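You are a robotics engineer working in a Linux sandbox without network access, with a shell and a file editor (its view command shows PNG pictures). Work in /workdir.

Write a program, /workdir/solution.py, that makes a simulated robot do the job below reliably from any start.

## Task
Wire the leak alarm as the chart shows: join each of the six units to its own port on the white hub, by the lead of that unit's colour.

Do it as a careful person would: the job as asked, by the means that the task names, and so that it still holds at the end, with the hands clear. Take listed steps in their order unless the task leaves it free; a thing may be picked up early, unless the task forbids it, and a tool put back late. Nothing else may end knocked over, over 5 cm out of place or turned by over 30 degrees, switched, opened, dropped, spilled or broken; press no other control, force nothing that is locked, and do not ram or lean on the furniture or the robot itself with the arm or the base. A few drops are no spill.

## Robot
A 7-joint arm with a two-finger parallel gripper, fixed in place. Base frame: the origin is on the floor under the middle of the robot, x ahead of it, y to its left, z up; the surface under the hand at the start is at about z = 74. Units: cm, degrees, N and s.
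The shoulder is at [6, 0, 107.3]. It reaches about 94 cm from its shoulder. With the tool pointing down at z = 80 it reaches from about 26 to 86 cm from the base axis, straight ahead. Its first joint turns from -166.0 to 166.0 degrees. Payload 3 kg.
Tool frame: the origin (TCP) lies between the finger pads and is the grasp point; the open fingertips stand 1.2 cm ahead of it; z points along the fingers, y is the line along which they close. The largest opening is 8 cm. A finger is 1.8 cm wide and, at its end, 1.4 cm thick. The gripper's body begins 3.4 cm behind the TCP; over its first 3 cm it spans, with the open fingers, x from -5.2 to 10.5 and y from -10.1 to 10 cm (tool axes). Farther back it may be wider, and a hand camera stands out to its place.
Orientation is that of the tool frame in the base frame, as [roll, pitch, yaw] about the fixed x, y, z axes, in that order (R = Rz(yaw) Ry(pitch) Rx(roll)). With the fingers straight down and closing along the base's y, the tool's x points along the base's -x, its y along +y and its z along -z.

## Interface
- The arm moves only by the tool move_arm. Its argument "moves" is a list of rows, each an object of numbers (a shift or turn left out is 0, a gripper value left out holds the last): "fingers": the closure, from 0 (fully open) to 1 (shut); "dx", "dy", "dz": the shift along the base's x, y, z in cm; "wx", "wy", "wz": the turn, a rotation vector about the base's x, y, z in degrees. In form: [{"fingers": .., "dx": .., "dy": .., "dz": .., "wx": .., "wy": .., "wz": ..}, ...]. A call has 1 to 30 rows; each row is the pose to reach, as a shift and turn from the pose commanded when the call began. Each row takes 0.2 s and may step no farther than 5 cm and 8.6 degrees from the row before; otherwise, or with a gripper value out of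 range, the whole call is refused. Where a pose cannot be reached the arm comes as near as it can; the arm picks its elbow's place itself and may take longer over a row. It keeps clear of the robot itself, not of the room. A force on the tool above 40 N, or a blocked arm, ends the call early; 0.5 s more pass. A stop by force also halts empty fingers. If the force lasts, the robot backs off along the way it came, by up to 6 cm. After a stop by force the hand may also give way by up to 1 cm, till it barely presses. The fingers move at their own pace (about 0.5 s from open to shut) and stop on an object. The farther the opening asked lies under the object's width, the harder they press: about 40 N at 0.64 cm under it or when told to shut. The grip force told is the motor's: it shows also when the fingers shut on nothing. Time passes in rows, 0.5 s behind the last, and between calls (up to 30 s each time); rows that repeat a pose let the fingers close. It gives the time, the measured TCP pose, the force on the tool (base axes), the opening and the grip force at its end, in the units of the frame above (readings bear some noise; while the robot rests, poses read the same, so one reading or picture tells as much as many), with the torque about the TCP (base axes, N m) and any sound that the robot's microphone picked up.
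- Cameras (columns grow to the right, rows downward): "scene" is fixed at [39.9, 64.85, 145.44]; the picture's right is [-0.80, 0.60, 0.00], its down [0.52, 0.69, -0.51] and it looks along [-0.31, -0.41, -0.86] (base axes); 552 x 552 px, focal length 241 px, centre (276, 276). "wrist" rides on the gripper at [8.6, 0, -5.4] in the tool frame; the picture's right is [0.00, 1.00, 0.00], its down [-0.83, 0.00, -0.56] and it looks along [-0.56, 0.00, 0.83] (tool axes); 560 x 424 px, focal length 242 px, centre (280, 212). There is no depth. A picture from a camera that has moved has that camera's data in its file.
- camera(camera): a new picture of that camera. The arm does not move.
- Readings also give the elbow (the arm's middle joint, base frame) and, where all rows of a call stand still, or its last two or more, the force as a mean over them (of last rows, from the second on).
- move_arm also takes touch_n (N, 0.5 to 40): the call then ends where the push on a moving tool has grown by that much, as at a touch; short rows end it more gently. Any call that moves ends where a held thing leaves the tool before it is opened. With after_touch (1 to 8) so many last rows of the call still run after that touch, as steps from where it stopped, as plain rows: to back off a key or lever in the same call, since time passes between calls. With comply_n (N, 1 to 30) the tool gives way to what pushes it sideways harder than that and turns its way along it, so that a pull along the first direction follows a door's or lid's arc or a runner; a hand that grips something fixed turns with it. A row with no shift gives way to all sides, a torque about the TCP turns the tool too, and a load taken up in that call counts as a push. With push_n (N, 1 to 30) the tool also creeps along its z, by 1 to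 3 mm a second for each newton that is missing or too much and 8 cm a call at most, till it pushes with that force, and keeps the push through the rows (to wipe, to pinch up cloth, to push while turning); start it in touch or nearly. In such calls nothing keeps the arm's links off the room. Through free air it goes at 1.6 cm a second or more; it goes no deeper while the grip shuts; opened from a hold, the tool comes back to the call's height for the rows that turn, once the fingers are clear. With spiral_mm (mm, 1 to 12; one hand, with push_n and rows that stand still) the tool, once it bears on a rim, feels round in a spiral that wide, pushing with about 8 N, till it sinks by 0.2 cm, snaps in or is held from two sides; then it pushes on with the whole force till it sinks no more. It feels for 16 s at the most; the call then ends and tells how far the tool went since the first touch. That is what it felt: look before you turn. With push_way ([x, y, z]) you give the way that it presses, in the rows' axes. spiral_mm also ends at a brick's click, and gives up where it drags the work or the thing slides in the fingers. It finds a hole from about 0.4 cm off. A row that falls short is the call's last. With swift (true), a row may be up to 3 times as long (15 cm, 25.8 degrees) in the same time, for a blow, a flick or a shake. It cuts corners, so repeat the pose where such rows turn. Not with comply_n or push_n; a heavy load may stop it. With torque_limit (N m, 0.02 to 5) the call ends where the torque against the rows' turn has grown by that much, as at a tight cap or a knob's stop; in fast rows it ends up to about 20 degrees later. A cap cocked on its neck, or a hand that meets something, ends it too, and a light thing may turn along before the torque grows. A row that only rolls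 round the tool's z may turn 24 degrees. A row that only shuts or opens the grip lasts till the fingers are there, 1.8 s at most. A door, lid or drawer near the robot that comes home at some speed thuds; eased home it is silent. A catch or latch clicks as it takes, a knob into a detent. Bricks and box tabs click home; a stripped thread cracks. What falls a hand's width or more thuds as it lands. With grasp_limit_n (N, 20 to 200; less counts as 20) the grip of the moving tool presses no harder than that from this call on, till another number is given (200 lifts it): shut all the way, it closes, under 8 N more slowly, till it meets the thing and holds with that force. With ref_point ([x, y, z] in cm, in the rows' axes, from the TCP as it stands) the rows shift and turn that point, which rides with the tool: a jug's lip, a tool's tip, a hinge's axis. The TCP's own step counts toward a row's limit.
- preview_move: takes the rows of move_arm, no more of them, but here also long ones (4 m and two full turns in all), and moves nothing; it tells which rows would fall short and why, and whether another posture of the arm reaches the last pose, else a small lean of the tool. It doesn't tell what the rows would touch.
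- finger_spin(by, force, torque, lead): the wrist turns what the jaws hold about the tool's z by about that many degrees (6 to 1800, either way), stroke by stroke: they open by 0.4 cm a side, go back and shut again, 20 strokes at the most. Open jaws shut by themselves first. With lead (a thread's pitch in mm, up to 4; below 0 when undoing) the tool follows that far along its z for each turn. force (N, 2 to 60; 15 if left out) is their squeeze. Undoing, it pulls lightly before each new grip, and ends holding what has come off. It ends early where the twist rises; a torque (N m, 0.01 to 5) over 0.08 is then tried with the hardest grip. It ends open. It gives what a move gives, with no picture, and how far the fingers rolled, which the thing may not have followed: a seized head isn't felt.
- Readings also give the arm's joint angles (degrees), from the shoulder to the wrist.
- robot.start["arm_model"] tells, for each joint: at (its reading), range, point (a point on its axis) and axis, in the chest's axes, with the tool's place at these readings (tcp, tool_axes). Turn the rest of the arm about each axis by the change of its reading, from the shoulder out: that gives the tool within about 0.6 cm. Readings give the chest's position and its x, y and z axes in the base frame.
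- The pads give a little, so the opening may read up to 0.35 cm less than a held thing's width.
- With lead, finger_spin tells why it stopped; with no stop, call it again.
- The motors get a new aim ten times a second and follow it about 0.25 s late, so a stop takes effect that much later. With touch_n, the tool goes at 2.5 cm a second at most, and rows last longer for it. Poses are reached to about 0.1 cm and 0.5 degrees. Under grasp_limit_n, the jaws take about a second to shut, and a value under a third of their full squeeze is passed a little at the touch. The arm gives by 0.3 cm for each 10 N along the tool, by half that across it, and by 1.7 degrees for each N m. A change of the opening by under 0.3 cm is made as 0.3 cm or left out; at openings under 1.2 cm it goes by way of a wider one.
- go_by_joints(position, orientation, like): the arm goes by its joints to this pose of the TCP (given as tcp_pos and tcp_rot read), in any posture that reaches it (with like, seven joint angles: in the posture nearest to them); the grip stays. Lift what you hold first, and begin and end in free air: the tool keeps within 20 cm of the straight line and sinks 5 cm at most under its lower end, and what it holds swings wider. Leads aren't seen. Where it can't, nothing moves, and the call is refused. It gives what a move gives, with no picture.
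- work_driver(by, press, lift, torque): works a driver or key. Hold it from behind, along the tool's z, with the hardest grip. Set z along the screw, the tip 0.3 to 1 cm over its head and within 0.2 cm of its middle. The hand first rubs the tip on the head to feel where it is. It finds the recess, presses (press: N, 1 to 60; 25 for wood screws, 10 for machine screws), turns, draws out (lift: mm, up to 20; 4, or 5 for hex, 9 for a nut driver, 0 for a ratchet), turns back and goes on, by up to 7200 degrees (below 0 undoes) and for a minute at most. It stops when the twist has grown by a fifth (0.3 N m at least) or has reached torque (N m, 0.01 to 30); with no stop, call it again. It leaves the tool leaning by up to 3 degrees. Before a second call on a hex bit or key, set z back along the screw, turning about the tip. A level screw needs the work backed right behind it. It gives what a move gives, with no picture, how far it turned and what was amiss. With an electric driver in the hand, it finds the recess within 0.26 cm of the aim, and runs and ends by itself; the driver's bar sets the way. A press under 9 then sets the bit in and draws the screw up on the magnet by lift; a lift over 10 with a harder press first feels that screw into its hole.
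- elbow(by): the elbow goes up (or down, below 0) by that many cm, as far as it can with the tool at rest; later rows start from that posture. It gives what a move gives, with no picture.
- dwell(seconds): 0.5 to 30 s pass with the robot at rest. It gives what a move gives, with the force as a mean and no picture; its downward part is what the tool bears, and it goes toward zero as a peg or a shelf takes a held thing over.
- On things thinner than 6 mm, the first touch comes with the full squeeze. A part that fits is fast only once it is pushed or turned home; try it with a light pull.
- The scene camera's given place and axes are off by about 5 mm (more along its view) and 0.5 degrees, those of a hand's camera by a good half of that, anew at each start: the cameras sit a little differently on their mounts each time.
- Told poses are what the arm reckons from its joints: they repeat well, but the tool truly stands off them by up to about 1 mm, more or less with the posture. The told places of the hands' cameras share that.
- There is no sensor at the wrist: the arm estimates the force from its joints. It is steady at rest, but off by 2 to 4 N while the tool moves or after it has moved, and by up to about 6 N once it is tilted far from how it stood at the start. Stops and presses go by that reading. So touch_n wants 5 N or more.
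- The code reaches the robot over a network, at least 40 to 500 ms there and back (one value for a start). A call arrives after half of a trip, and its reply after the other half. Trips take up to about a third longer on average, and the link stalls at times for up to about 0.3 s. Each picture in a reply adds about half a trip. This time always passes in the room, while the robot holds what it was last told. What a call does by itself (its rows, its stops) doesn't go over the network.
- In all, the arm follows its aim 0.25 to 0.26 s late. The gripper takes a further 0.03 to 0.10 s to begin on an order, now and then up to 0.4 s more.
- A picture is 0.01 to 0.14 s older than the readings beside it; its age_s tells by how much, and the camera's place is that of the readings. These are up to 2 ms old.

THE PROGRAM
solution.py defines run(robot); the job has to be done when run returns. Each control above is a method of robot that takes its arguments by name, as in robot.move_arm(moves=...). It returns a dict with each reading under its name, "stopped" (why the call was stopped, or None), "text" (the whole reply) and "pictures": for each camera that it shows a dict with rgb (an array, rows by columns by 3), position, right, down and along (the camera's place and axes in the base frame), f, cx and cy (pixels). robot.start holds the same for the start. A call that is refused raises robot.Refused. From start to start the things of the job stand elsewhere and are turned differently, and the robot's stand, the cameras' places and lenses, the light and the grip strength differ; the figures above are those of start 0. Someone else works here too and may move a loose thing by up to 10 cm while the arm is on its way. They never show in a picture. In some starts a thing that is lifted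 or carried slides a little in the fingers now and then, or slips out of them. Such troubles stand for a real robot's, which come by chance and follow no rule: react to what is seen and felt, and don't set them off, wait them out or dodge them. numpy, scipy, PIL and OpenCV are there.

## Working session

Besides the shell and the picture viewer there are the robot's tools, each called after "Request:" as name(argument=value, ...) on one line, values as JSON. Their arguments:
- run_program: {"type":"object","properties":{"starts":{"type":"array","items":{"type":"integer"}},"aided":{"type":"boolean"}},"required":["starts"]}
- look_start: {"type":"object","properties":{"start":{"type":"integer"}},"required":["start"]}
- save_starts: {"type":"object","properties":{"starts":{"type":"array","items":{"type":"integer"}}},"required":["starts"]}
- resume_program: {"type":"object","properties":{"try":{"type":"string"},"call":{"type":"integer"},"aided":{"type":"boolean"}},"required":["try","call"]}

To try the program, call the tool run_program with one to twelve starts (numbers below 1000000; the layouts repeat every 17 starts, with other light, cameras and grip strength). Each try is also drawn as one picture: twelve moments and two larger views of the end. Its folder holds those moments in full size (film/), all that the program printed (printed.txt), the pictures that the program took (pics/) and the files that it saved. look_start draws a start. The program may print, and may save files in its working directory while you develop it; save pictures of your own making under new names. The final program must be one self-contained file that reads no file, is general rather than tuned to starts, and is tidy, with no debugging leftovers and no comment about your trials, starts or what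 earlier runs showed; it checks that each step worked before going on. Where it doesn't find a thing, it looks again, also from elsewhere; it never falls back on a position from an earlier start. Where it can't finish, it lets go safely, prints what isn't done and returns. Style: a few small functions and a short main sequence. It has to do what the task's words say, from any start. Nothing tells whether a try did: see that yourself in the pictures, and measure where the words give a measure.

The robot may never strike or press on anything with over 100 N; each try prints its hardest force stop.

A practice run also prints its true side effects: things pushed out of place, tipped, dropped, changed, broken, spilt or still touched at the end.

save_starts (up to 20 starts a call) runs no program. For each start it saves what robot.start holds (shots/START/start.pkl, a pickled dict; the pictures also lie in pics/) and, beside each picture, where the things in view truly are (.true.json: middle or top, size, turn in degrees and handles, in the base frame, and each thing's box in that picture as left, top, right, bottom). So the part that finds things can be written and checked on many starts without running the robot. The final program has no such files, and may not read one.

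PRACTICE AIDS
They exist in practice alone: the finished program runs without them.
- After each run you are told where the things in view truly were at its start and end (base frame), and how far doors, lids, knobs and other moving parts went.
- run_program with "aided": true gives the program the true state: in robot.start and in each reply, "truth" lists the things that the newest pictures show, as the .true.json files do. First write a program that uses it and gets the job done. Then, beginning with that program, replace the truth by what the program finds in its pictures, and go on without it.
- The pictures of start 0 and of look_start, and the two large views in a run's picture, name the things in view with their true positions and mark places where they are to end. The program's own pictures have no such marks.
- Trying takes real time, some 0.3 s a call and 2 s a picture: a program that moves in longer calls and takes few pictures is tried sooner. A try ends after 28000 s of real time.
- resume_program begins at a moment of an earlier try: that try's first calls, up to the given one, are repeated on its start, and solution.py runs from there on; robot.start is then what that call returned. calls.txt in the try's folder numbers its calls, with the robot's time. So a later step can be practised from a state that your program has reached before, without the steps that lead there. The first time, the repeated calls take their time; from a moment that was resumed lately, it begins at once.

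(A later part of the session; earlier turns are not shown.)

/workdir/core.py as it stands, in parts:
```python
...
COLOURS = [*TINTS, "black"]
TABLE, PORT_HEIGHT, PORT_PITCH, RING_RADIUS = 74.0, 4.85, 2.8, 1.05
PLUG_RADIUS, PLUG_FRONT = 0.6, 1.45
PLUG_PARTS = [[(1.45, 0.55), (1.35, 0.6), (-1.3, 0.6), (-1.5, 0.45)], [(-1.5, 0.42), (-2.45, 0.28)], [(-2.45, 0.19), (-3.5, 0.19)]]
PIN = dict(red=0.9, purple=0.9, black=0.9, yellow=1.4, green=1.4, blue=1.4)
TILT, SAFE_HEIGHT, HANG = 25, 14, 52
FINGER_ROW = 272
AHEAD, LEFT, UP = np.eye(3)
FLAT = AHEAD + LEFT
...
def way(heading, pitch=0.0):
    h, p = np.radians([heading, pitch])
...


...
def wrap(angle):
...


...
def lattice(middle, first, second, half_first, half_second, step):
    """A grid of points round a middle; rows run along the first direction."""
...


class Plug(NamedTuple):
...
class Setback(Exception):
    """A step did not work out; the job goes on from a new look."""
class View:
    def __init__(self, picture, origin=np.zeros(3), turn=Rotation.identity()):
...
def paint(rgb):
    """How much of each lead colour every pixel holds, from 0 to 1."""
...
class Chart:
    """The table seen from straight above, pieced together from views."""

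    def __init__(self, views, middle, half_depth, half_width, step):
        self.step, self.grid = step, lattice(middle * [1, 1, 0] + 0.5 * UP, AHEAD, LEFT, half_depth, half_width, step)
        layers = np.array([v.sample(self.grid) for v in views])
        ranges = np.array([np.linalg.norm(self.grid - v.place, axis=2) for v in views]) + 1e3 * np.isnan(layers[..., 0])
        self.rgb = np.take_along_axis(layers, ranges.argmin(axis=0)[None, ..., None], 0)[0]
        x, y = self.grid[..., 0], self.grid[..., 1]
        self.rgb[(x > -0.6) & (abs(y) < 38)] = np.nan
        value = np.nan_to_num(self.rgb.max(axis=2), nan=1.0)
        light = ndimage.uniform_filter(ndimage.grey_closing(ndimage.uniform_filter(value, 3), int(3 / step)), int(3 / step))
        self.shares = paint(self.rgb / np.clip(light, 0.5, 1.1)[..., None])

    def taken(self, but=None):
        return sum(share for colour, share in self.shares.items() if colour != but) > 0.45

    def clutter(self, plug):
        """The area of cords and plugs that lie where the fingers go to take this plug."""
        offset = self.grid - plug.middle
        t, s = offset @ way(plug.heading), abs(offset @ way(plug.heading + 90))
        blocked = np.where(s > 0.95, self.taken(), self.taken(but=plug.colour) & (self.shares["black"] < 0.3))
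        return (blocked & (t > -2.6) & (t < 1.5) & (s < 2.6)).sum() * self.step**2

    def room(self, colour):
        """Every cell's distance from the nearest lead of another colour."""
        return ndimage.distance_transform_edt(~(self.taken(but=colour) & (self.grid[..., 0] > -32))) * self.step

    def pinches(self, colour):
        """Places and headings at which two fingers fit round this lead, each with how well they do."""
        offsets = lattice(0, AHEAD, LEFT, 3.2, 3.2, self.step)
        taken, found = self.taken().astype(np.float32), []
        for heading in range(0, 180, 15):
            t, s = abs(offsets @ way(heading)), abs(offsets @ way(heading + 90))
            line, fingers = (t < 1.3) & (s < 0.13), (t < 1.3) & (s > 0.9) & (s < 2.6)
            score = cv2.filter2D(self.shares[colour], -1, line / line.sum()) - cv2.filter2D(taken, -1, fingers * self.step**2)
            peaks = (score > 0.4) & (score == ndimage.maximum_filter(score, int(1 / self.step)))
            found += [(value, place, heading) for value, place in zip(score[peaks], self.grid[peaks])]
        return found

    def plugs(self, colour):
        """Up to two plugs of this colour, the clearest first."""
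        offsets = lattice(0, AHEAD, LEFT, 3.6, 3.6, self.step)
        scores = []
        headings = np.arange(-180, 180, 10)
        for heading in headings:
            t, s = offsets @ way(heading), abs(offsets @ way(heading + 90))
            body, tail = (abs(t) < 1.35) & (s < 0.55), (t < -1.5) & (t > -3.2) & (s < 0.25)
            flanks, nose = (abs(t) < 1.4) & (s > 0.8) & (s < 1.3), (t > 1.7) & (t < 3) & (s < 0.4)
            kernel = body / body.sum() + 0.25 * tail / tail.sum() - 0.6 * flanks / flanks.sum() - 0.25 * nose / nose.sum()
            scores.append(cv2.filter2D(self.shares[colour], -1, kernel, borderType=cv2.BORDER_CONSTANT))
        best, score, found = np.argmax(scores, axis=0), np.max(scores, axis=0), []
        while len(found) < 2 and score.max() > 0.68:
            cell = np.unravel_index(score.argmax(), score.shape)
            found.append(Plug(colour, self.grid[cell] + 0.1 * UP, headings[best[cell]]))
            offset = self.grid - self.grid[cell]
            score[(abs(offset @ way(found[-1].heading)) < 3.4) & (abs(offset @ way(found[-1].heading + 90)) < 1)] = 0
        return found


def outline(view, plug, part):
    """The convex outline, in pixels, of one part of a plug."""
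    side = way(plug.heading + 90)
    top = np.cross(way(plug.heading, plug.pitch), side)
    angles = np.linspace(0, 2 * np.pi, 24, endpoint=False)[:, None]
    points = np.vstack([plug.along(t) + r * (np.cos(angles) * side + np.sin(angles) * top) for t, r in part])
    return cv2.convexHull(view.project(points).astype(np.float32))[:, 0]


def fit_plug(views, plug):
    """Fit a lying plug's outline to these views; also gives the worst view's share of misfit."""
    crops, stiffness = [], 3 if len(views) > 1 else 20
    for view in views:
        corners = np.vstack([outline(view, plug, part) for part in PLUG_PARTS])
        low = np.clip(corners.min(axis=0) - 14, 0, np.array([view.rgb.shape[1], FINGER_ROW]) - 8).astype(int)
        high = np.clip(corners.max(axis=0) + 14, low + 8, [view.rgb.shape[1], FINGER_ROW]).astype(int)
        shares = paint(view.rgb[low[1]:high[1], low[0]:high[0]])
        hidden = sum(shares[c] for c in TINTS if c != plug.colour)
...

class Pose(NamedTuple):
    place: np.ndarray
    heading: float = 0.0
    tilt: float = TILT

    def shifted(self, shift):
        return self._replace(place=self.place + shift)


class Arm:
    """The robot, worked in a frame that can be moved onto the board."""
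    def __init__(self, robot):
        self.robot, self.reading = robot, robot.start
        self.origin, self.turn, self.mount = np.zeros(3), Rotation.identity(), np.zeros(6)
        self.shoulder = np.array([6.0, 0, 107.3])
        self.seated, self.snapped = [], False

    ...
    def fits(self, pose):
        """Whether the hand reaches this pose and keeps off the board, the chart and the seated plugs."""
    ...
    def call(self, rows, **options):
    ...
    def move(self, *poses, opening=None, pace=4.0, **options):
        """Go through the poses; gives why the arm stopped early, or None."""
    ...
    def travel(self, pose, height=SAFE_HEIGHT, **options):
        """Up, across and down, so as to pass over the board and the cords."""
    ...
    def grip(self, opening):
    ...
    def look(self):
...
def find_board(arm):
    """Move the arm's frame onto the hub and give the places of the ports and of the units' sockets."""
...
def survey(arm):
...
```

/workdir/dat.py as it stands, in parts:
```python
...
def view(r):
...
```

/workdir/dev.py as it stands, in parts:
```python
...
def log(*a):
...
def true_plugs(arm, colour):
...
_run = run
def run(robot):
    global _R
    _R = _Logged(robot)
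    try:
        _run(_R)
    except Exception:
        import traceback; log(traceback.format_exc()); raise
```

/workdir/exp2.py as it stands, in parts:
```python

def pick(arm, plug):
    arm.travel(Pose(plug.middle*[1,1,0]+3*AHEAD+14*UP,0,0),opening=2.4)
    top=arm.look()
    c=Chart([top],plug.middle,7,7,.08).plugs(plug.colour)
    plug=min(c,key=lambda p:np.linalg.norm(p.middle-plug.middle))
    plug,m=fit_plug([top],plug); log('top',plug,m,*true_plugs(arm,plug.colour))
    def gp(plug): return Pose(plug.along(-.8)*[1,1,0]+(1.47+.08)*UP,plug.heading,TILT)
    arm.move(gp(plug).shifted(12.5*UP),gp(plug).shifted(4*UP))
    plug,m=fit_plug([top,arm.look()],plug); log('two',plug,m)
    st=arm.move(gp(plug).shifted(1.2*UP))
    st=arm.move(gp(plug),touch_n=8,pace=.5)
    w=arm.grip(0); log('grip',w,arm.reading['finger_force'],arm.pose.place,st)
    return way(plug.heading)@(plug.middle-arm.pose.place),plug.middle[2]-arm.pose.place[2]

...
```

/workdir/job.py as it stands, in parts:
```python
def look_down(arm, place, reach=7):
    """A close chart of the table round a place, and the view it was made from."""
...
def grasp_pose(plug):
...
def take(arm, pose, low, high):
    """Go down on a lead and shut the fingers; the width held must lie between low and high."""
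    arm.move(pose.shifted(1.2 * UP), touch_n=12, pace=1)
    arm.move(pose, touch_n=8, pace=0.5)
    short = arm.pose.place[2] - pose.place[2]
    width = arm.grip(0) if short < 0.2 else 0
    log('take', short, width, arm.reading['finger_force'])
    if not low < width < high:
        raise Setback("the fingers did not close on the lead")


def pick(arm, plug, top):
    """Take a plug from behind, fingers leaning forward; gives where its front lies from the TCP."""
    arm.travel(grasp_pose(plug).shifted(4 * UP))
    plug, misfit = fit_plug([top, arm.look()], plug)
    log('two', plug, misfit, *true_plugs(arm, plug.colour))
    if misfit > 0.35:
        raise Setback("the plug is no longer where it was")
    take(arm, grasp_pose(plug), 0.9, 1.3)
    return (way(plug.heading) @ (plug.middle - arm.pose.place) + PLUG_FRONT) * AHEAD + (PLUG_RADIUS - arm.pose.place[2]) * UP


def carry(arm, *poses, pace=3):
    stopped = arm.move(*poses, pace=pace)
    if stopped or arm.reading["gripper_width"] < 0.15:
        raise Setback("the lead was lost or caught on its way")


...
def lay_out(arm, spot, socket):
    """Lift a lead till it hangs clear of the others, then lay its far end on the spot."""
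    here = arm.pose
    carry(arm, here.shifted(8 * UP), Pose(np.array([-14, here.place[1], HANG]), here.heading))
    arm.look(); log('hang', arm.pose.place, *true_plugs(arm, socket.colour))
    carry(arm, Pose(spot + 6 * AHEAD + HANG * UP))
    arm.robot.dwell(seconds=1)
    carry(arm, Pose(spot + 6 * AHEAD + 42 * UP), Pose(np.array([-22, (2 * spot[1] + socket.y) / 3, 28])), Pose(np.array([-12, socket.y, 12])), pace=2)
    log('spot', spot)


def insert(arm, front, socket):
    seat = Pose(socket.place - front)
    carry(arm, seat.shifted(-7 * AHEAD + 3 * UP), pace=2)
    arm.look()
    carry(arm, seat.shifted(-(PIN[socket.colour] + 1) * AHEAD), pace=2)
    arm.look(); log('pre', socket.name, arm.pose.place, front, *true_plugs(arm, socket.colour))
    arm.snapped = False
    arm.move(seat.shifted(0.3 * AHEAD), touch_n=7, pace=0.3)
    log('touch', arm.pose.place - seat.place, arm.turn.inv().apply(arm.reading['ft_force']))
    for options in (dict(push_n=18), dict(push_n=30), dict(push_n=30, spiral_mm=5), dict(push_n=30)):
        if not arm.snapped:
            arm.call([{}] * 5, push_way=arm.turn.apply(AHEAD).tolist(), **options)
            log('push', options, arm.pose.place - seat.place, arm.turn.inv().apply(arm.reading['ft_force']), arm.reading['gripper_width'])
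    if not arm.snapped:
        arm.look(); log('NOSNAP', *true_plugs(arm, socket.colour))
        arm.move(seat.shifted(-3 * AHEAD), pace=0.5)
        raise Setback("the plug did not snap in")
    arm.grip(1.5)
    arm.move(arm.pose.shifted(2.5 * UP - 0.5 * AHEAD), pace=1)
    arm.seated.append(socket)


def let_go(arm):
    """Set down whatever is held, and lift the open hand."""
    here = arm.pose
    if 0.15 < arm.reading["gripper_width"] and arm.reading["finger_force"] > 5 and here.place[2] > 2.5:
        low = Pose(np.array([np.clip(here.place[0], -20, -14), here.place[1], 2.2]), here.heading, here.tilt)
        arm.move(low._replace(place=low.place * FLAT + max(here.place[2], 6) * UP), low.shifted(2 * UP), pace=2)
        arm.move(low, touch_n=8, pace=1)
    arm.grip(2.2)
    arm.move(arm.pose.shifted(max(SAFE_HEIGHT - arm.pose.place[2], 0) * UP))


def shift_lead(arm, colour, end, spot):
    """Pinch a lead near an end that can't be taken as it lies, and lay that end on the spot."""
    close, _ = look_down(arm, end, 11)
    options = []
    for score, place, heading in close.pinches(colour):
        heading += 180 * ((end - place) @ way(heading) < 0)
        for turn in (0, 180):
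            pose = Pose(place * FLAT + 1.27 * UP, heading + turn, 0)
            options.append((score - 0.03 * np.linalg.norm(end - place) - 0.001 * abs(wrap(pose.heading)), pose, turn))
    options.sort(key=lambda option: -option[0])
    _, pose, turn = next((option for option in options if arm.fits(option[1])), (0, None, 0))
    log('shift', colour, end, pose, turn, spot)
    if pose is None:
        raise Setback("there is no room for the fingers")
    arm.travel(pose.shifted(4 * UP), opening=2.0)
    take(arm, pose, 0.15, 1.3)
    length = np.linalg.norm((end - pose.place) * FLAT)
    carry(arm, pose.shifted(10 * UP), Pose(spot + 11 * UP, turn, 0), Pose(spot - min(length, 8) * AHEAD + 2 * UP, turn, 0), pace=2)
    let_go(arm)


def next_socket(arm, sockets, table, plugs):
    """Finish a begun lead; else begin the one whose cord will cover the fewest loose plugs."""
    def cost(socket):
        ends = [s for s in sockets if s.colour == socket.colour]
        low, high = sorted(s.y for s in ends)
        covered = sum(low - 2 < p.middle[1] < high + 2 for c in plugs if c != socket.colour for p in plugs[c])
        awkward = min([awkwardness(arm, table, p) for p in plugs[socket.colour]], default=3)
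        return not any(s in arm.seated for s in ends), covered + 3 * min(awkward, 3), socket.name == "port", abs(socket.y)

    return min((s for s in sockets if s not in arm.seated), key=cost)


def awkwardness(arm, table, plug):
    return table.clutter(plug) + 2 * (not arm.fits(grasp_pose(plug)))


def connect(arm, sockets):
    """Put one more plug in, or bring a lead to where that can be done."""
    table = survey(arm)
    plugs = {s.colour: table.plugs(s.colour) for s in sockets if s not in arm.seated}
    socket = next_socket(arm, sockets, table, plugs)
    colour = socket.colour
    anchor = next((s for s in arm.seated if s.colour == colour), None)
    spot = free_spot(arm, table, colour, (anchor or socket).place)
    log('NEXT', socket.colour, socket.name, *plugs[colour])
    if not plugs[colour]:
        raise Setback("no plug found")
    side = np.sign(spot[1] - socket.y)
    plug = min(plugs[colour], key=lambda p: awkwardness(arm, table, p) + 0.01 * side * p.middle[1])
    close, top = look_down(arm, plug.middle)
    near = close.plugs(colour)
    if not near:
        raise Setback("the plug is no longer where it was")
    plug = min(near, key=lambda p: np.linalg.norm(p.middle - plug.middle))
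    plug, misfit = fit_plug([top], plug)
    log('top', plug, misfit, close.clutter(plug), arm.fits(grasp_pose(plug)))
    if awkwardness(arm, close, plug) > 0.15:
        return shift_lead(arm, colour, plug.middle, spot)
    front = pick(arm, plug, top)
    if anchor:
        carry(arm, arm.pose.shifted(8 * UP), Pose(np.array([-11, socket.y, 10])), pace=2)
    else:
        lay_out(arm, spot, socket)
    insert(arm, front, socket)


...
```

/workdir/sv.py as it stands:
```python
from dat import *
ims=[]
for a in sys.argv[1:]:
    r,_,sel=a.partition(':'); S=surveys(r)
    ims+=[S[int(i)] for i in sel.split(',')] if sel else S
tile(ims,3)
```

View /workdir/v/a.png

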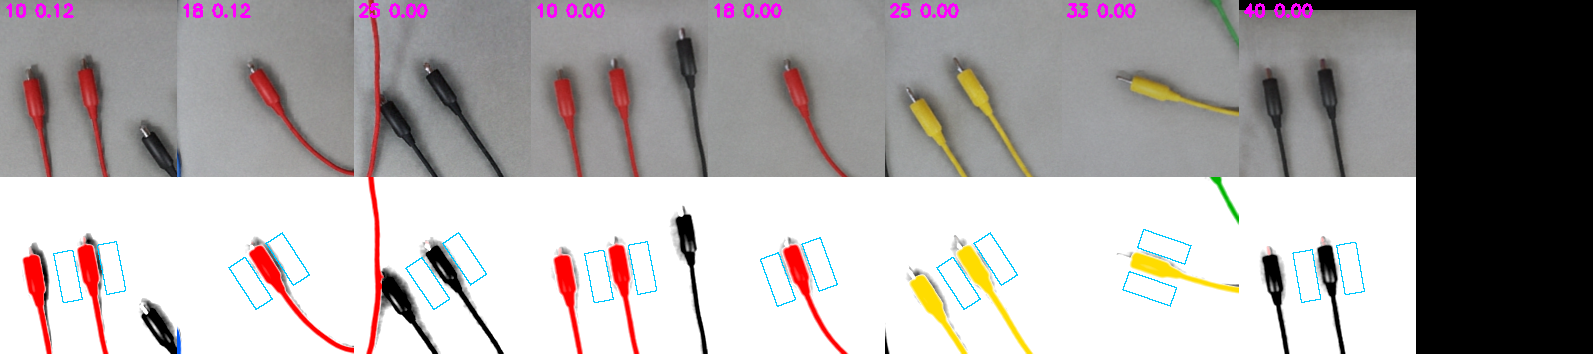

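```bash
cd /workdir && python - <<'E'
s=open('core.py').read()
s=s.replace("self.rgb[(x > -0.6) & (abs(y) < 38)] = np.nan","self.rgb[(x > -0.6) & (abs(y) < 38) | (x < TABLE_EDGE)] = np.nan")
s=s.replace("TABLE, PORT_HEIGHT, PORT_PITCH, RING_RADIUS = 74.0, 4.85, 2.8, 1.05","TABLE, TABLE_EDGE, PORT_HEIGHT, PORT_PITCH, RING_RADIUS = 74.0, -33.0, 4.85, 2.8, 1.05")
s=s.replace("def __init__(self, views, middle, half_depth, half_width, step):\n        self.step, self.grid = step, lattice(middle * [1, 1, 0] + 0.5 * UP,","def __init__(self, views, middle, half_depth, half_width, step, height=0.5):\n        self.step, self.grid = step, lattice(middle * FLAT + height * UP,")
s=s.replace('''        return sum(share for colour, share in self.shares.items() if colour != but) > 0.45
''','''        return np.any([share > (0.7 if colour == "black" else 0.4) for colour, share in self.shares.items() if colour != but], axis=0)
''')
s=s.replace("np.where(s > 0.95,","np.where(s > 1,")
s=s.replace("~(self.taken(but=colour) & (self.grid[..., 0] > -32))","~self.taken(but=colour)")
a=s.index("    def pinches(self, colour):"); b=s.index("    def plugs(self, colour):")
s=s[:a]+'''    def length_from(self, colour, end):
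        """Every cell's distance from an end of a lead, along that lead, up to 20."""
        cord = ndimage.binary_dilation(self.shares[colour] > 0.4, iterations=round(0.7 / self.step))
        reached, length = np.linalg.norm(self.grid - end, axis=2) < 1, 0
        for _ in range(20):
            length = length + ~reached
            reached = ndimage.binary_dilation(reached, iterations=round(1.2 / self.step), mask=cord)
        return length

    def pinches(self, colour, end):
        """Where two fingers fit round this lead: how well, the place, the lead's heading and its length from the end."""
        offsets = lattice(0, AHEAD, LEFT, 3.2, 3.2, self.step)
        taken, length, found = self.taken().astype(np.float32), self.length_from(colour, end), []
        for heading in range(0, 180, 15):
            t, s = abs(offsets @ way(heading)), abs(offsets @ way(heading + 90))
            line, fingers = (t < 1.3) & (s < 0.13), (t < 1.3) & (s > 0.9) & (s < 2.6)
            score = cv2.filter2D(self.shares[colour], -1, line / line.sum()) - cv2.filter2D(taken, -1, fingers * self.step**2)
            peaks = (score > 0.4) & (score == ndimage.maximum_filter(score, round(1 / self.step)))
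            found += zip(score[peaks], self.grid[peaks], itertools.repeat(heading), length[peaks])
        return found

    def gap(self, socket):
        """How far the plug stands out of this socket, or None where there is none."""
        x, s = self.grid[..., 0], abs(self.grid[..., 1] - socket.y)
        share, zone = self.shares[socket.colour], (x < -1.8) & (x > -6) & (s < 1.1)
        along, radius = np.array([point for part in PLUG_PARTS for point in part][::-1]).T
        gaps = np.arange(-0.5, 1.6, 0.05)
        errors = [abs((s < np.interp(x + PLUG_FRONT + gap, along, radius)) - share)[zone].sum() for gap in gaps]
        return gaps[np.argmin(errors)] if share[(x < -1.8) & (x > -2.7) & (s < 0.4)].mean() > 0.45 else None

'''+s[b:]
s=s.replace("self.seated, self.snapped = [], False","self.seated, self.misses, self.snapped = [], [], False")
# top-view-only fit
a=s.index("def fit_plug(views, plug):"); b=s.index("class Pose(NamedTuple):")
s=s[:a]+'''def fit_plug(view, plug):
    """Fit the outline of a lying plug to a view; also gives the share of the outline that its colour fills."""
    corners = np.vstack([outline(view, plug, part) for part in PLUG_PARTS])
    size = np.array([view.rgb.shape[1], FINGER_ROW])
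    low = np.clip(corners.min(axis=0) - 14, 0, size - 8).astype(int)
    high = np.clip(corners.max(axis=0) + 14, low + 8, size).astype(int)
    share = paint(view.rgb[low[1]:high[1], low[0]:high[0]])[plug.colour]

    def placed(x):
        return Plug(plug.colour, plug.middle + [x[0], x[1], 0], plug.heading + 20 * x[2])

    def drawn(x):
        canvas = np.zeros(4 * np.array(share.shape), np.float32)
        for part in PLUG_PARTS:
            cv2.fillConvexPoly(canvas, ((outline(view, placed(x), part) - low) * 64 + 24).astype(np.int32), 1, shift=4)
        return cv2.resize(canvas, share.shape[::-1], interpolation=cv2.INTER_AREA)

    def misfit(x, blur):
        return cv2.GaussianBlur(drawn(x) - share, (0, 0), blur).ravel()

    x = np.zeros(3)
    for blur in (3, 2, 1, 1, 1):
        slopes = np.array([misfit(x + d, blur) - misfit(x - d, blur) for d in 0.04 * np.eye(3)]) / 0.08
        x -= np.clip(np.linalg.solve(slopes @ slopes.T + np.eye(3), slopes @ misfit(x, blur)), -0.4, 0.4)
    return placed(x), (drawn(x) * share).sum() / (drawn(x).sum() + 1e-6)


'''+s[b:]
s=s.replace("    top = np.cross(way(plug.heading, plug.pitch), side)\n","").replace("np.sin(angles) * top)","np.sin(angles) * UP)")
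open('core.py','w').write(s)

s=open('job.py').read()
s=s.replace('''def pick(arm, plug, top):''','''def pick(arm, plug):''')
s=s.replace('''    plug, misfit = fit_plug([top, arm.look()], plug)
    log('two', plug, misfit, *true_plugs(arm, plug.colour))
    if misfit > 0.35:
''','''    again, filled = fit_plug(arm.look(), plug)
    log('two', again, filled, np.linalg.norm(again.middle - plug.middle), *[p for p in true_plugs(arm, plug.colour) if np.linalg.norm(p.middle - plug.middle) < 3])
    if filled < 0.6 or np.linalg.norm(again.middle - plug.middle) > 0.7:
''')
s=s.replace('''    if not low < width < high:
        raise''','''    if not low < width < high:
        arm.misses.append(pose.place)
        raise''')
s=s.replace('''def carry(arm, *poses, pace=3):
    stopped = arm.move(*poses, pace=pace)
''','''def carry(arm, *poses, pace=3, **options):
    stopped = arm.move(*poses, pace=pace, **options)
''')
s=s.replace('''    carry(arm, here.shifted(8 * UP), Pose(np.array([-14, here.place[1], HANG]), here.heading))
    arm.look(); log('hang', arm.pose.place, *true_plugs(arm, socket.colour))
''','''    carry(arm, here.shifted(8 * UP), Pose(np.array([-14, here.place[1], HANG]), here.heading), touch_n=12)
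    arm.look(); log('hang', arm.pose.place, arm.reading['ft_force'], arm.reading['gripper_width'])
''')
a=s.index("def insert(arm, front, socket):"); b=s.index("def let_go(arm):")
s=s[:a]+'''def push_home(arm):
    """Push the held plug ahead, harder and then feeling for the hole, till it snaps in."""
    for options in (dict(push_n=18), dict(push_n=30), dict(push_n=30, spiral_mm=5), dict(push_n=30)):
        if not arm.snapped:
            arm.call([{}] * 5, push_way=arm.turn.apply(AHEAD).tolist(), **options)
            log('push', *options.values(), arm.pose.place, arm.turn.inv().apply(arm.reading['ft_force']), arm.reading['gripper_width'], arm.snapped)
    return arm.snapped


def leave(arm):
    arm.grip(1.5)
    arm.move(arm.pose.shifted(2.5 * UP - 0.5 * AHEAD), pace=1)


def insert(arm, front, socket):
    seat = Pose(socket.place - front)
    carry(arm, seat.shifted(-7 * AHEAD + 3 * UP), seat.shifted(-(PIN[socket.colour] + 1) * AHEAD), pace=2)
    arm.look(); log('pre', socket.name, seat.place, *[p._replace(middle=p.along(PLUG_FRONT) - arm.pose.place - front) for p in true_plugs(arm, socket.colour) if np.linalg.norm(p.middle - arm.pose.place) < 3])
    arm.snapped = False
    arm.move(seat.shifted(0.3 * AHEAD), touch_n=7, pace=0.3)
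    log('touch', arm.pose.place - seat.place)
    if not push_home(arm):
        arm.look(); log('NOSNAP', *true_plugs(arm, socket.colour))
        arm.move(seat.shifted(-3 * AHEAD), pace=0.5)
        raise Setback("the plug did not snap in")
    leave(arm)
    arm.seated.append(socket)


'''+s[b:]
a=s.index("def shift_lead("); b=s.index("def next_socket(")
s=s[:a]+'''def missed(arm, place):
    return sum(np.linalg.norm((place - miss) * FLAT) < 1.5 for miss in arm.misses)


def shift_lead(arm, colour, end, spot, anchor):
    """Pinch a lead near an end that can't be taken as it lies, and lay that end toward the spot."""
    close, _ = look_down(arm, end, 12)
    options = []
    for score, place, heading, length in close.pinches(colour, end):
        heading += 180 * ((end - place) @ way(heading) < 0)
        for turn in (0, 180):
            pose = Pose(place * FLAT + 1.27 * UP, wrap(heading + turn), 0)
            options.append((score - 0.03 * length - 0.001 * abs(pose.heading) - 0.5 * missed(arm, place), pose, turn, length))
    options.sort(key=lambda option: -option[0])
    option = next((option for option in options if arm.fits(option[1])), None)
    log('SHIFT', colour, end, option, spot)
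    if option is None:
        arm.misses.append(end)
        raise Setback("there is no room for the fingers")
    _, pose, turn, length = option
    if anchor:
        slack = max(np.linalg.norm(pose.place - anchor.place), 38 - length)
        spot = anchor.place * FLAT + (spot - anchor.place * FLAT) * min(slack / np.linalg.norm(spot - anchor.place), 1)
    arm.travel(pose.shifted(4 * UP), opening=2.0)
    take(arm, pose, 0.15, 1.3)
    carry(arm, pose.shifted(9 * UP), Pose(spot + 10 * UP, turn, 0), Pose(spot - min(length, 6) * AHEAD + 4 * UP, turn, 0), touch_n=12)
    let_go(arm)


'''+s[b:]
s=s.replace("return table.clutter(plug) + 2 * (not arm.fits(grasp_pose(plug)))","return table.clutter(plug) + 2 * (not arm.fits(grasp_pose(plug))) + missed(arm, grasp_pose(plug).place)")
a=s.index("    if not plugs[colour]:\n"); b=s.index("    if anchor:\n        carry")
s=s[:a]+'''    if not plugs[colour]:
        cells = table.grid[table.shares[colour] > 0.7]
        if not len(cells):
            raise Setback("the lead is not to be seen")
        return shift_lead(arm, colour, cells[np.linalg.norm(cells - (anchor or socket).place, axis=1).argmax()], spot, anchor)
    side = np.sign(spot[1] - socket.y)
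    seen = min(plugs[colour], key=lambda p: awkwardness(arm, table, p) + 0.01 * side * p.middle[1])
    close, top = look_down(arm, seen.middle)
    near = [p for p in close.plugs(colour) if np.linalg.norm(p.middle - seen.middle) < 2.5]
    if not near:
        arm.misses.append(seen.middle)
        raise Setback("the plug is no longer where it was")
    plug, filled = fit_plug(top, near[0])
    log('top', plug, filled, close.clutter(plug), arm.fits(grasp_pose(plug)))
    if awkwardness(arm, close, plug) > 0.15:
        return shift_lead(arm, colour, plug.middle, spot, anchor)
    front = pick(arm, plug)
'''+s[b:]
a=s.index("def run(robot):")
s=s[:a]+'''def inspect(arm):
    """Look at every seated plug from above, and strike off those that are not home."""
    for y in (22.5, 0, -22.5):
        arm.travel(Pose(np.array([-2, y, 18]), 0, -5))
        row = Chart([arm.look()], y * LEFT - 3 * AHEAD, 4, 10, 0.05, PORT_HEIGHT)
        for socket in [s for s in arm.seated if abs(s.y - y) < 9]:
            gap = row.gap(socket)
            log('gap', socket.colour, socket.name, gap)
            if gap is None:
                arm.seated.remove(socket)


def run(robot):
    arm = Arm(robot)
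    sockets = find_board(arm)
    for _ in range(24):
        if len(arm.seated) == len(sockets):
            inspect(arm)
        if len(arm.seated) == len(sockets):
            break
        try:
            connect(arm, sockets)
        except Setback as why:
            log('SETBACK', why, arm.reading['stopped'], arm.pose.place)
            let_go(arm)
    survey(arm)
    log('END', len(arm.seated), _)
'''
open('job.py','w').write(s)
E
cat core.py job.py dev.py > solution.py && python -c "import solution"
```

```text
(no output)
```

Request:
run_program(starts=[1,0,2,13], aided=true)

```text
start 1: the program ran to its end; ended at 888 s after 354 calls; force stops 0; side effects: none; picture: runs/010_start1/film.png
truly, at the start (base frame, cm): blue lead middle [34.0, 42.8, 74.2]; blue plug middle [41.7, 53.7, 74.6], turned -45.0 degrees; blue plug middle [44.8, 50.6, 74.6], turned -45.0 degrees; green lead middle [12.1, 55.0, 74.4]; green plug middle [12.6, 68.3, 74.6], turned -16.0 degrees; green plug middle [16.8, 67.3, 74.6], turned -11.0 degrees; yellow lead middle [56.6, 12.6, 74.2]; yellow plug middle [57.3, 25.9, 74.6], turned -13.0 degrees; yellow plug middle [61.6, 24.9, 74.6], turned -13.0 degrees; red lead middle [39.8, 28.7, 74.2]; red plug middle [45.2, 40.6, 74.6], turned -34.0 degrees; red plug middle [48.9, 38.1, 74.6], turned -34.0 degrees; purple lead middle [13.1, 53.5, 74.4]; purple plug middle [23.6, 60.5, 74.6], turned -72.0 degrees; purple plug middle [26.2, 56.5, 74.6], turned -69.0 degrees; black lead middle [48.7, 24.3, 74.2]
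truly, at the end (base frame, cm): blue lead middle [30.4, 59.0, 77.2]; blue plug middle [45.1, 54.1, 78.8], turned -45.0 degrees; blue plug middle [24.9, 74.4, 78.8], turned 135.0 degrees; green lead middle [27.9, 56.0, 77.0]; green plug middle [30.2, 69.1, 78.8], turned 136.0 degrees; green plug middle [41.2, 58.2, 78.8], turned 135.0 degrees; yellow lead middle [31.2, 52.2, 75.8]; yellow plug middle [43.2, 56.1, 78.8], turned -44.0 degrees; yellow plug middle [35.5, 63.7, 78.8], turned -45.0 degrees; red lead middle [43.9, 38.0, 75.7]; red plug middle [48.9, 50.1, 78.8], turned -48.0 degrees; red plug middle [56.6, 42.4, 78.8], turned -45.0 degrees; purple lead middle [47.7, 35.7, 77.4]; purple plug middle [61.9, 37.1, 78.8], turned -45.0 degrees; purple plug middle [50.9, 48.1, 78.8], turned 135.0 degrees; black lead middle [51.8, 36.5, 77.2]

start 0: the program ran to its end; ended at 1224 s after 505 calls; force stops 0; side effects: none; picture: runs/010_start0/film.png
truly, at the start (base frame, cm): blue lead middle [33.4, 37.2, 74.5]; blue plug middle [38.7, 49.3, 74.6], turned -37.0 degrees; blue plug middle [42.4, 47.0, 74.6], turned -39.0 degrees; green lead middle [17.6, 42.3, 74.2]; green plug middle [26.3, 52.2, 74.6], turned -47.0 degrees; green plug middle [29.0, 48.9, 74.6], turned -45.0 degrees; yellow lead middle [60.7, 6.9, 74.2]; yellow plug middle [62.9, 20.0, 74.6], turned -19.0 degrees; yellow plug middle [67.1, 18.5, 74.6], turned -19.0 degrees; red lead middle [37.6, 36.5, 74.3]; red plug middle [48.3, 44.1, 74.6], turned -60.0 degrees; red plug middle [49.8, 40.1, 74.6], turned -61.0 degrees; purple lead middle [23.9, 50.3, 74.2]; purple plug middle [30.8, 60.8, 74.6], turned -49.0 degrees; purple plug middle [34.5, 58.3, 74.6],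 turned -42.0 degrees; black lead middle [44.9, 23.7, 74.2]
truly, at the end (base frame, cm): blue lead middle [7.0, 59.6, 75.0]; blue plug middle [8.8, 71.2, 74.6], turned -27.0 degrees; blue plug middle [9.8, 69.6, 74.7], turned 111.0 degrees; green lead middle [35.1, 49.2, 76.0]; green plug middle [48.3, 51.1, 78.8], turned -45.0 degrees; green plug middle [37.3, 62.0, 78.8], turned -45.0 degrees; yellow lead middle [38.4, 45.0, 75.8]; yellow plug middle [50.2, 49.1, 78.8], turned -45.0 degrees; yellow plug middle [42.6, 56.7, 78.8], turned -45.0 degrees; red lead middle [52.0, 27.6, 77.2]; red plug middle [42.7, 39.3, 74.6], turned 12.0 degrees; red plug middle [63.6, 35.3, 78.8], turned -45.0 degrees; purple lead middle [55.6, 28.6, 76.4]; purple plug middle [69.0, 30.1, 78.8], turned -45.0 degrees; purple plug middle [58.0, 41.0, 78.8], turned -45.0 degrees; black lead middle [44.1, 38.9, 75.7]

start 2: the program ran to its end; ended at 841 s after 420 calls; force stops 1, the hardest at 48 N; side effects: none; picture: runs/010_start2/film.png
truly, at the start (base frame, cm): blue lead middle [23.3, 38.5, 74.4]; blue plug middle [33.8, 46.4, 74.7], turned -63.0 degrees; blue plug middle [36.0, 42.4, 74.6], turned -61.0 degrees; green lead middle [10.4, 55.3, 74.2]; green plug middle [20.0, 64.4, 74.6], turned -56.0 degrees; green plug middle [22.5, 60.8, 74.6], turned -56.0 degrees; yellow lead middle [56.8, 7.1, 74.2]; yellow plug middle [56.2, 20.3, 74.6], turned -7.0 degrees; yellow plug middle [60.5, 19.8, 74.6], turned -7.0 degrees; red lead middle [40.5, 26.3, 74.2]; red plug middle [47.3, 36.1, 74.6], turned -26.0 degrees; red plug middle [51.2, 34.2, 74.6], turned -26.0 degrees; purple lead middle [26.8, 39.3, 74.3]; purple plug middle [26.7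, 52.3, 74.6], turned -11.0 degrees; purple plug middle [31.1, 51.7, 74.6], turned -9.0 degrees; black lead middle [38.2, 18.6, 74.2]
truly, at the end (base frame, cm): blue lead middle [28.0, 50.3, 76.9]; blue plug middle [45.2, 47.1, 78.8], turned -44.0 degrees; blue plug middle [24.9, 67.3, 78.8], turned -45.0 degrees; green lead middle [28.1, 49.0, 75.8]; green plug middle [41.2, 51.1, 78.8], turned -46.0 degrees; green plug middle [30.2, 62.0, 78.8], turned -45.0 degrees; yellow lead middle [29.5, 48.0, 76.7]; yellow plug middle [43.2, 49.1, 78.8], turned -45.0 degrees; yellow plug middle [35.5, 56.7, 78.8], turned -45.0 degrees; red lead middle [43.0, 32.0, 76.0]; red plug middle [48.9, 43.0, 78.8], turned -47.0 degrees; purple lead middle [51.0, 25.8, 77.7]; purple plug middle [50.9, 41.0, 78.8], turned -45.0 degrees; black lead middle [46.9, 11.6, 74.2]

start 13: the program ran to its end; ended at 680 s after 374 calls; force stops 3, the hardest at 40 N; side effects: none; picture: runs/010_start13/film.png
truly, at the start (base frame, cm): blue lead middle [29.7, 52.2, 75.3]; blue plug middle [31.6, 65.7, 74.6], turned 164.0 degrees; blue plug middle [36.2, 62.3, 74.6], turned -7.0 degrees; green lead middle [2.3, 54.1, 74.1]; green plug middle [10.4, 64.6, 74.6], turned -47.0 degrees; green plug middle [13.4, 61.3, 74.6], turned -46.0 degrees; yellow lead middle [37.5, 21.7, 74.2]; yellow plug middle [48.7, 28.7, 74.6], turned -67.0 degrees; yellow plug middle [50.4, 24.6, 74.6], turned -67.0 degrees; red lead middle [28.1, 52.1, 74.8]; red plug middle [40.5, 56.0, 74.6], turned 110.0 degrees; red plug middle [40.1, 48.4, 74.6], turned 76.0 degrees; purple lead middle [10.5, 47.1, 74.1]; purple plug middle [18.5, 57.3, 74.6], turned -47.0 degrees; purple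 plug middle [21.5, 54.1, 74.6], turned -47.0 degrees; black lead middle [49.4, 25.2, 74.4]
truly, at the end (base frame, cm): blue lead middle [29.8, 52.1, 75.3]; blue plug middle [31.8, 65.6, 74.6], turned 165.0 degrees; blue plug middle [36.1, 62.3, 74.6], turned -7.0 degrees; green lead middle [2.3, 54.1, 74.1]; green plug middle [10.4, 64.6, 74.6], turned -47.0 degrees; green plug middle [13.4, 61.3, 74.6], turned -46.0 degrees; yellow lead middle [37.5, 21.7, 74.2]; yellow plug middle [48.7, 28.7, 74.6], turned -67.0 degrees; yellow plug middle [50.4, 24.6, 74.6], turned -67.0 degrees; red lead middle [28.0, 52.0, 74.7]; red plug middle [40.4, 56.0, 74.7], turned 108.0 degrees; red plug middle [40.0, 48.4, 74.6], turned 75.0 degrees; purple lead middle [10.4, 47.1, 74.1]; purple plug middle [18.4, 57.3, 74.6], turned -50.0 degrees; purple plug middle [21.2, 54.3, 74.6], turned -45.0 degrees; black lead middle [49.4, 25.2, 74.4]
```

```bash
cd /workdir && cat > lg.sh <<'E'
#!/bin/bash
# compact log: lg.sh RUN [pattern]
grep -E "${2:-NEXT|SHIFT|SETBACK|NOSNAP|END|stopped|Trace|Error}" runs/$1/log.txt | sed -E 's/np\.(float64|int64)//g; s/array//g; s/ +/ /g; s/([0-9]\.[0-9])[0-9]+/\1/g; s/ p-?0>/>/g; s/ 0\.6 ?\]/]/g; s/; the commanded pose[^[]*//; s/Pose\(place=//; s/<[a-z]+ /</g' | cut -c1-${3:-170}
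E
chmod +x lg.sh; ./lg.sh 010_start1 'NEXT|SHIFT|SETBACK|NOSNAP|END|stopped|gap'; python sv.py 010_start1
```

```text
[c20 p10 28s] NEXT red unit <[ -9.8 -12.6] h10> <[-10.6 -8.2] h10>
[c45 p17 97s] NEXT red port <[-17.3 -9.1] h20>
[c65 p23 137s] NEXT yellow unit <[-12.7 -27.1] h30> <[-10.3 -30.9] h30>
[c89 p30 212s] NEXT yellow port <[-23.5 39.] h70>
[c109 p36 257s] NEXT black unit <[ -7.1 -17.7] h10> <[ -6.5 -22.0] h10>
[c133 p43 323s] NEXT black port <[-15.7 -46.5] h-60>
[c154 p49 370s] NEXT purple unit <[-11.8 20.8] h-30> <[-13. 16.3] h-20>
[c178 p56 439s] NEXT purple port <[-12.2 -39.] h-80>
[c199 p62 483s] NEXT blue unit <[-3.8 -0.9] h0> <[-4. 3.6] h0>
[c203 p64 490s] SHIFT blue [-4.2 -0.9] ((0.8), ([-12.4, -0.9, 1.2]), heading=(0), tilt=0), 0, (6)) [-15.5 43.5 0. ]
[c218 p67 540s] NEXT blue unit <[-12.2 40.3] h-20> <[-13.3 8.8] h-80>
[c243 p74 608s] NEXT blue port <[-15.2 40.3] h70>
[c263 p80 651s] NEXT green unit <[-19.1 -39.] h-70> <[-20.5 -39.3] h-80>
[c267 p82 656s] SHIFT green [-19.2 -38.8] ((0.6), ([-22.7 , -29.6, 1.2]), heading=(-60), tilt=0), 0, (10)) [-15.5 40.5 0. ]
[c283 p85 718s] NEXT green unit <[-10.3 38.8] h-10> <[-10.9 36.4] h-20>
[c287 p87 726s] SHIFT green [-10.4 38.7] ((0.3), ([-9.8, 35.4, 1.2]), heading=(-45), tilt=0), 180, (3)) [-15.5 40.5 0. ]
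[c303 p90 768s] NEXT green unit <[-10.1 45.4] h110> <[-16.4 40.8] h160>
[c327 p97 836s] NEXT green port <[-15.8 40.8] h70>
[c344 p101 872s] gap yellow unit 0.2
[c344 p101 872s] gap blue unit -0.0
[c344 p101 872s] gap green unit -0.0
[c346 p102 874s] gap red port 0.3
[c346 p102 874s] gap yellow port 0.1
[c346 p102 874s] gap black port -0.5
[c346 p102 874s] gap purple port 0.0
[c346 p102 874s] gap blue port 0.0
[c346 p102 874s] gap green port 0.0
[c348 p103 878s] gap red unit -0.0
[c348 p103 878s] gap black unit -0.0
[c348 p103 878s] gap purple unit -0.0
[c354 p106 887s] END 12 15
```

View /workdir/v/a.png

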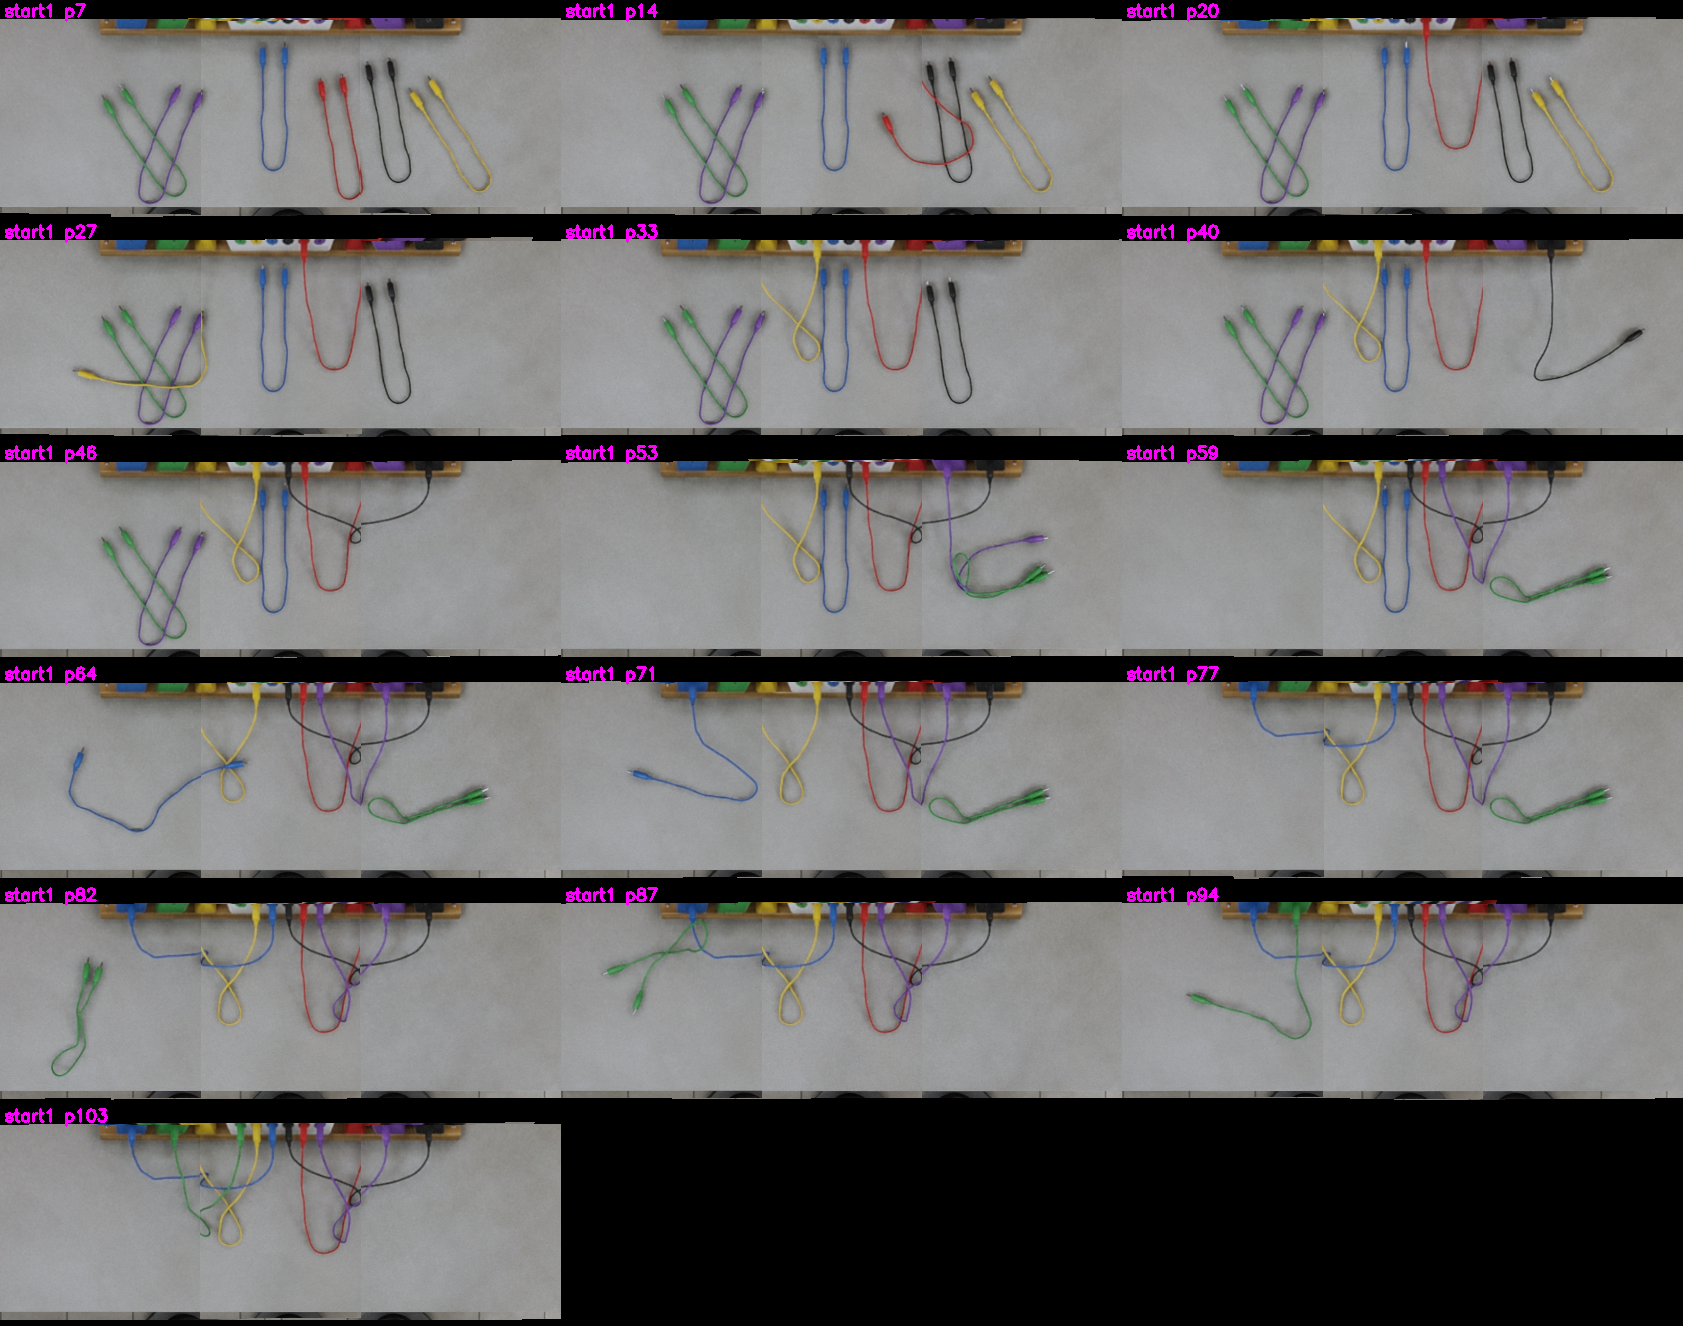

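```bash
cd /workdir && ./lg.sh 010_start0 'NEXT|SHIFT|SETBACK|NOSNAP|END|stopped' 150; python sv.py 010_start0:0,2,3,4,5,6,7,8,9,10,11,12,13,14,15,17,20,-1
```

```text
[c20 p10 29s] NEXT red unit <[-7.6 -2.1] h-20> <[-5.6 1.8] h-20>
[c45 p17 101s] NEXT red port <[-13.7 -4.3] h10>
[c49 p19 111s] SHIFT red [-14.0 -4.3] ((0.8), ([-17.4, -5.0, 1.2]), heading=(15), tilt=0), 0, (3)) [-21.5 6. 0. ]
[c64 p22 147s] NEXT red port <[-15.5 8.4] h30> <[ -9.8 -14.8] h-30>
[c85 p28 189s] NEXT purple unit <[-5.5 21.7] h0> <[-6.4 26.2] h0>
[c110 p35 262s] NEXT purple port <[-16.3 -42.] h-40>
[c131 p41 308s] NEXT yellow unit <[-12.8 -25.3] h30> <[-10.9 -29.2] h30>
[c155 p48 380s] NEXT yellow port <[-16.3 31.2] h30>
[c175 p54 422s] NEXT green unit <[-16.4 18.9] h0> <[-13.9 22.0] h-10>
[c199 p61 490s] NEXT green port <[-15.2 41.4] h40>
[c219 p67 532s] NEXT blue unit <[-6.2 11.2] h70> <[-9.4 4.3] h80>
[c223 p69 540s] SHIFT blue [-9.9 2.3] ((0.0), ([-14.1, -8.7, 1.2]), heading=(-60), tilt=0), 180, (20)) [-15.5 48. 0. ]
[c239 p72 600s] NEXT blue unit <[-10.9 34.0] h50> <[-12.1 31.0] h-110>
[c243 p74 609s] SHIFT blue [-11.4 33.5] ((0.7), ([-11.6, 41.7, 1.2]), heading=(-60), tilt=0), 0, (7)) [-15.5 48. 0. ]
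[c258 p77 645s] NEXT blue unit <[-9.8 43.2] h-30> <[-12.7 45.3] h130>
[c262 p79 654s] SHIFT blue [-12.6 44.9] ((0.8), ([-13.9, 45.8, 1.2]), heading=(-45), tilt=0), 0, (1)) [-15.5 48. 0. ]
[c277 p82 687s] NEXT blue unit <[-11.9 49.0] h20> <[-12.7 46.8] h-30>
[c281 p84 696s] SHIFT blue [-12.2 48.9] ((0.9), ([-16.5 , 48.2, 1.2]), heading=(0), tilt=0), 0, (3)) [-15.5 36. 0. ]
[c296 p87 732s] NEXT blue unit <[-14.2 37.3] h20> <[-14.8 35.1] h-20>
[c300 p89 741s] SHIFT blue [-14.4 37.4] ((0.8), ([-19.2, 36.0, 1.2]), heading=(0), tilt=0), 0, (4)) [-15.5 48. 0. ]
[c315 p92 777s] NEXT blue unit <[-14.3 48.7] h20> <[-15.1 47.1] h-20>
[c319 p94 786s] SHIFT blue [-14.7 48.6] ((0.9), ([-18.1, 47.9, 1.2]), heading=(0), tilt=0), 0, (3)) [-15.5 36. 0. ]
[c334 p97 822s] NEXT blue unit <[-14.9 36.7] h20> <[-15.2 34.9] h-20>
[c338 p99 831s] SHIFT blue [-15.1 36.6] ((0.9), ([-19.1, 35.6, 1.2]), heading=(0), tilt=0), 0, (3)) [-15.5 48. 0. ]
[c353 p102 867s] NEXT blue unit <[-14.2 49.0] h20> <[-14.6 47.2] h-20>
[c357 p104 876s] SHIFT blue [-14.5 48.8] ((0.9), ([-17.7 , 47.8, 1.2]), heading=(0), tilt=0), 0, (3)) [-15.5 36. 0. ]
[c372 p107 911s] NEXT blue unit <[-14.6 36.3] h20> <[-15.1 34.2] h-20>
[c376 p109 920s] SHIFT blue [-15.1 36.1] ((0.9), ([-19.0, 35.0, 1.2]), heading=(0), tilt=0), 0, (3)) [-15.5 48. 0. ]
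[c391 p112 956s] NEXT blue unit <[-14.3 49.2] h20> <[-14.6 47.4] h-20>
[c395 p114 966s] SHIFT blue [-14.6 49.0] ((0.9), ([-18.4, 47.9, 1.2]), heading=(0), tilt=0), 0, (3)) [-15.5 36. 0. ]
[c410 p117 1001s] NEXT blue unit <[-14.3 36.9] h20> <[-14.8 34.9] h-20>
[c414 p119 1010s] SHIFT blue [-14.7 36.7] ((0.8), ([-17.9, 35.9, 1.2]), heading=(0), tilt=0), 0, (3)) [-15.5 48. 0. ]
[c429 p122 1046s] NEXT blue unit <[-14.6 49.3] h20> <[-14.8 47.5] h-20>
[c433 p124 1055s] SHIFT blue [-15.0 49.2] ((0.9), ([-18.2, 48. , 1.2]), heading=(0), tilt=0), 0, (3)) [-15.5 37.5 0. ]
[c448 p127 1090s] NEXT blue unit <[-14.6 38.4] h20> <[-14.8 36.4] h-20>
[c452 p129 1100s] SHIFT blue [-15. 38.1] ((0.9), ([-19. , 37.2, 1.2]), heading=(0), tilt=0), 0, (3)) [-15.5 48. 0. ]
[c467 p132 1135s] NEXT blue unit <[-14.0 49.0] h20> <[-14.3 47.1] h-20>
[c471 p134 1144s] SHIFT blue [-14.5 48.8] ((0.8), ([-17.5 , 47.9, 1.2]), heading=(0), tilt=0), 0, (3)) [-15.5 37.5 0. ]
[c486 p137 1179s] NEXT blue unit <[-14.8 38.4] h20> <[-15.2 36.6] h-20>
[c490 p139 1188s] SHIFT blue [-15.2 38.2] ((0.9), ([-18.2, 37.4, 1.2]), heading=(0), tilt=0), 0, (3)) [-15.5 48. 0. ]
[c505 p142 1223s] END 8 23
```

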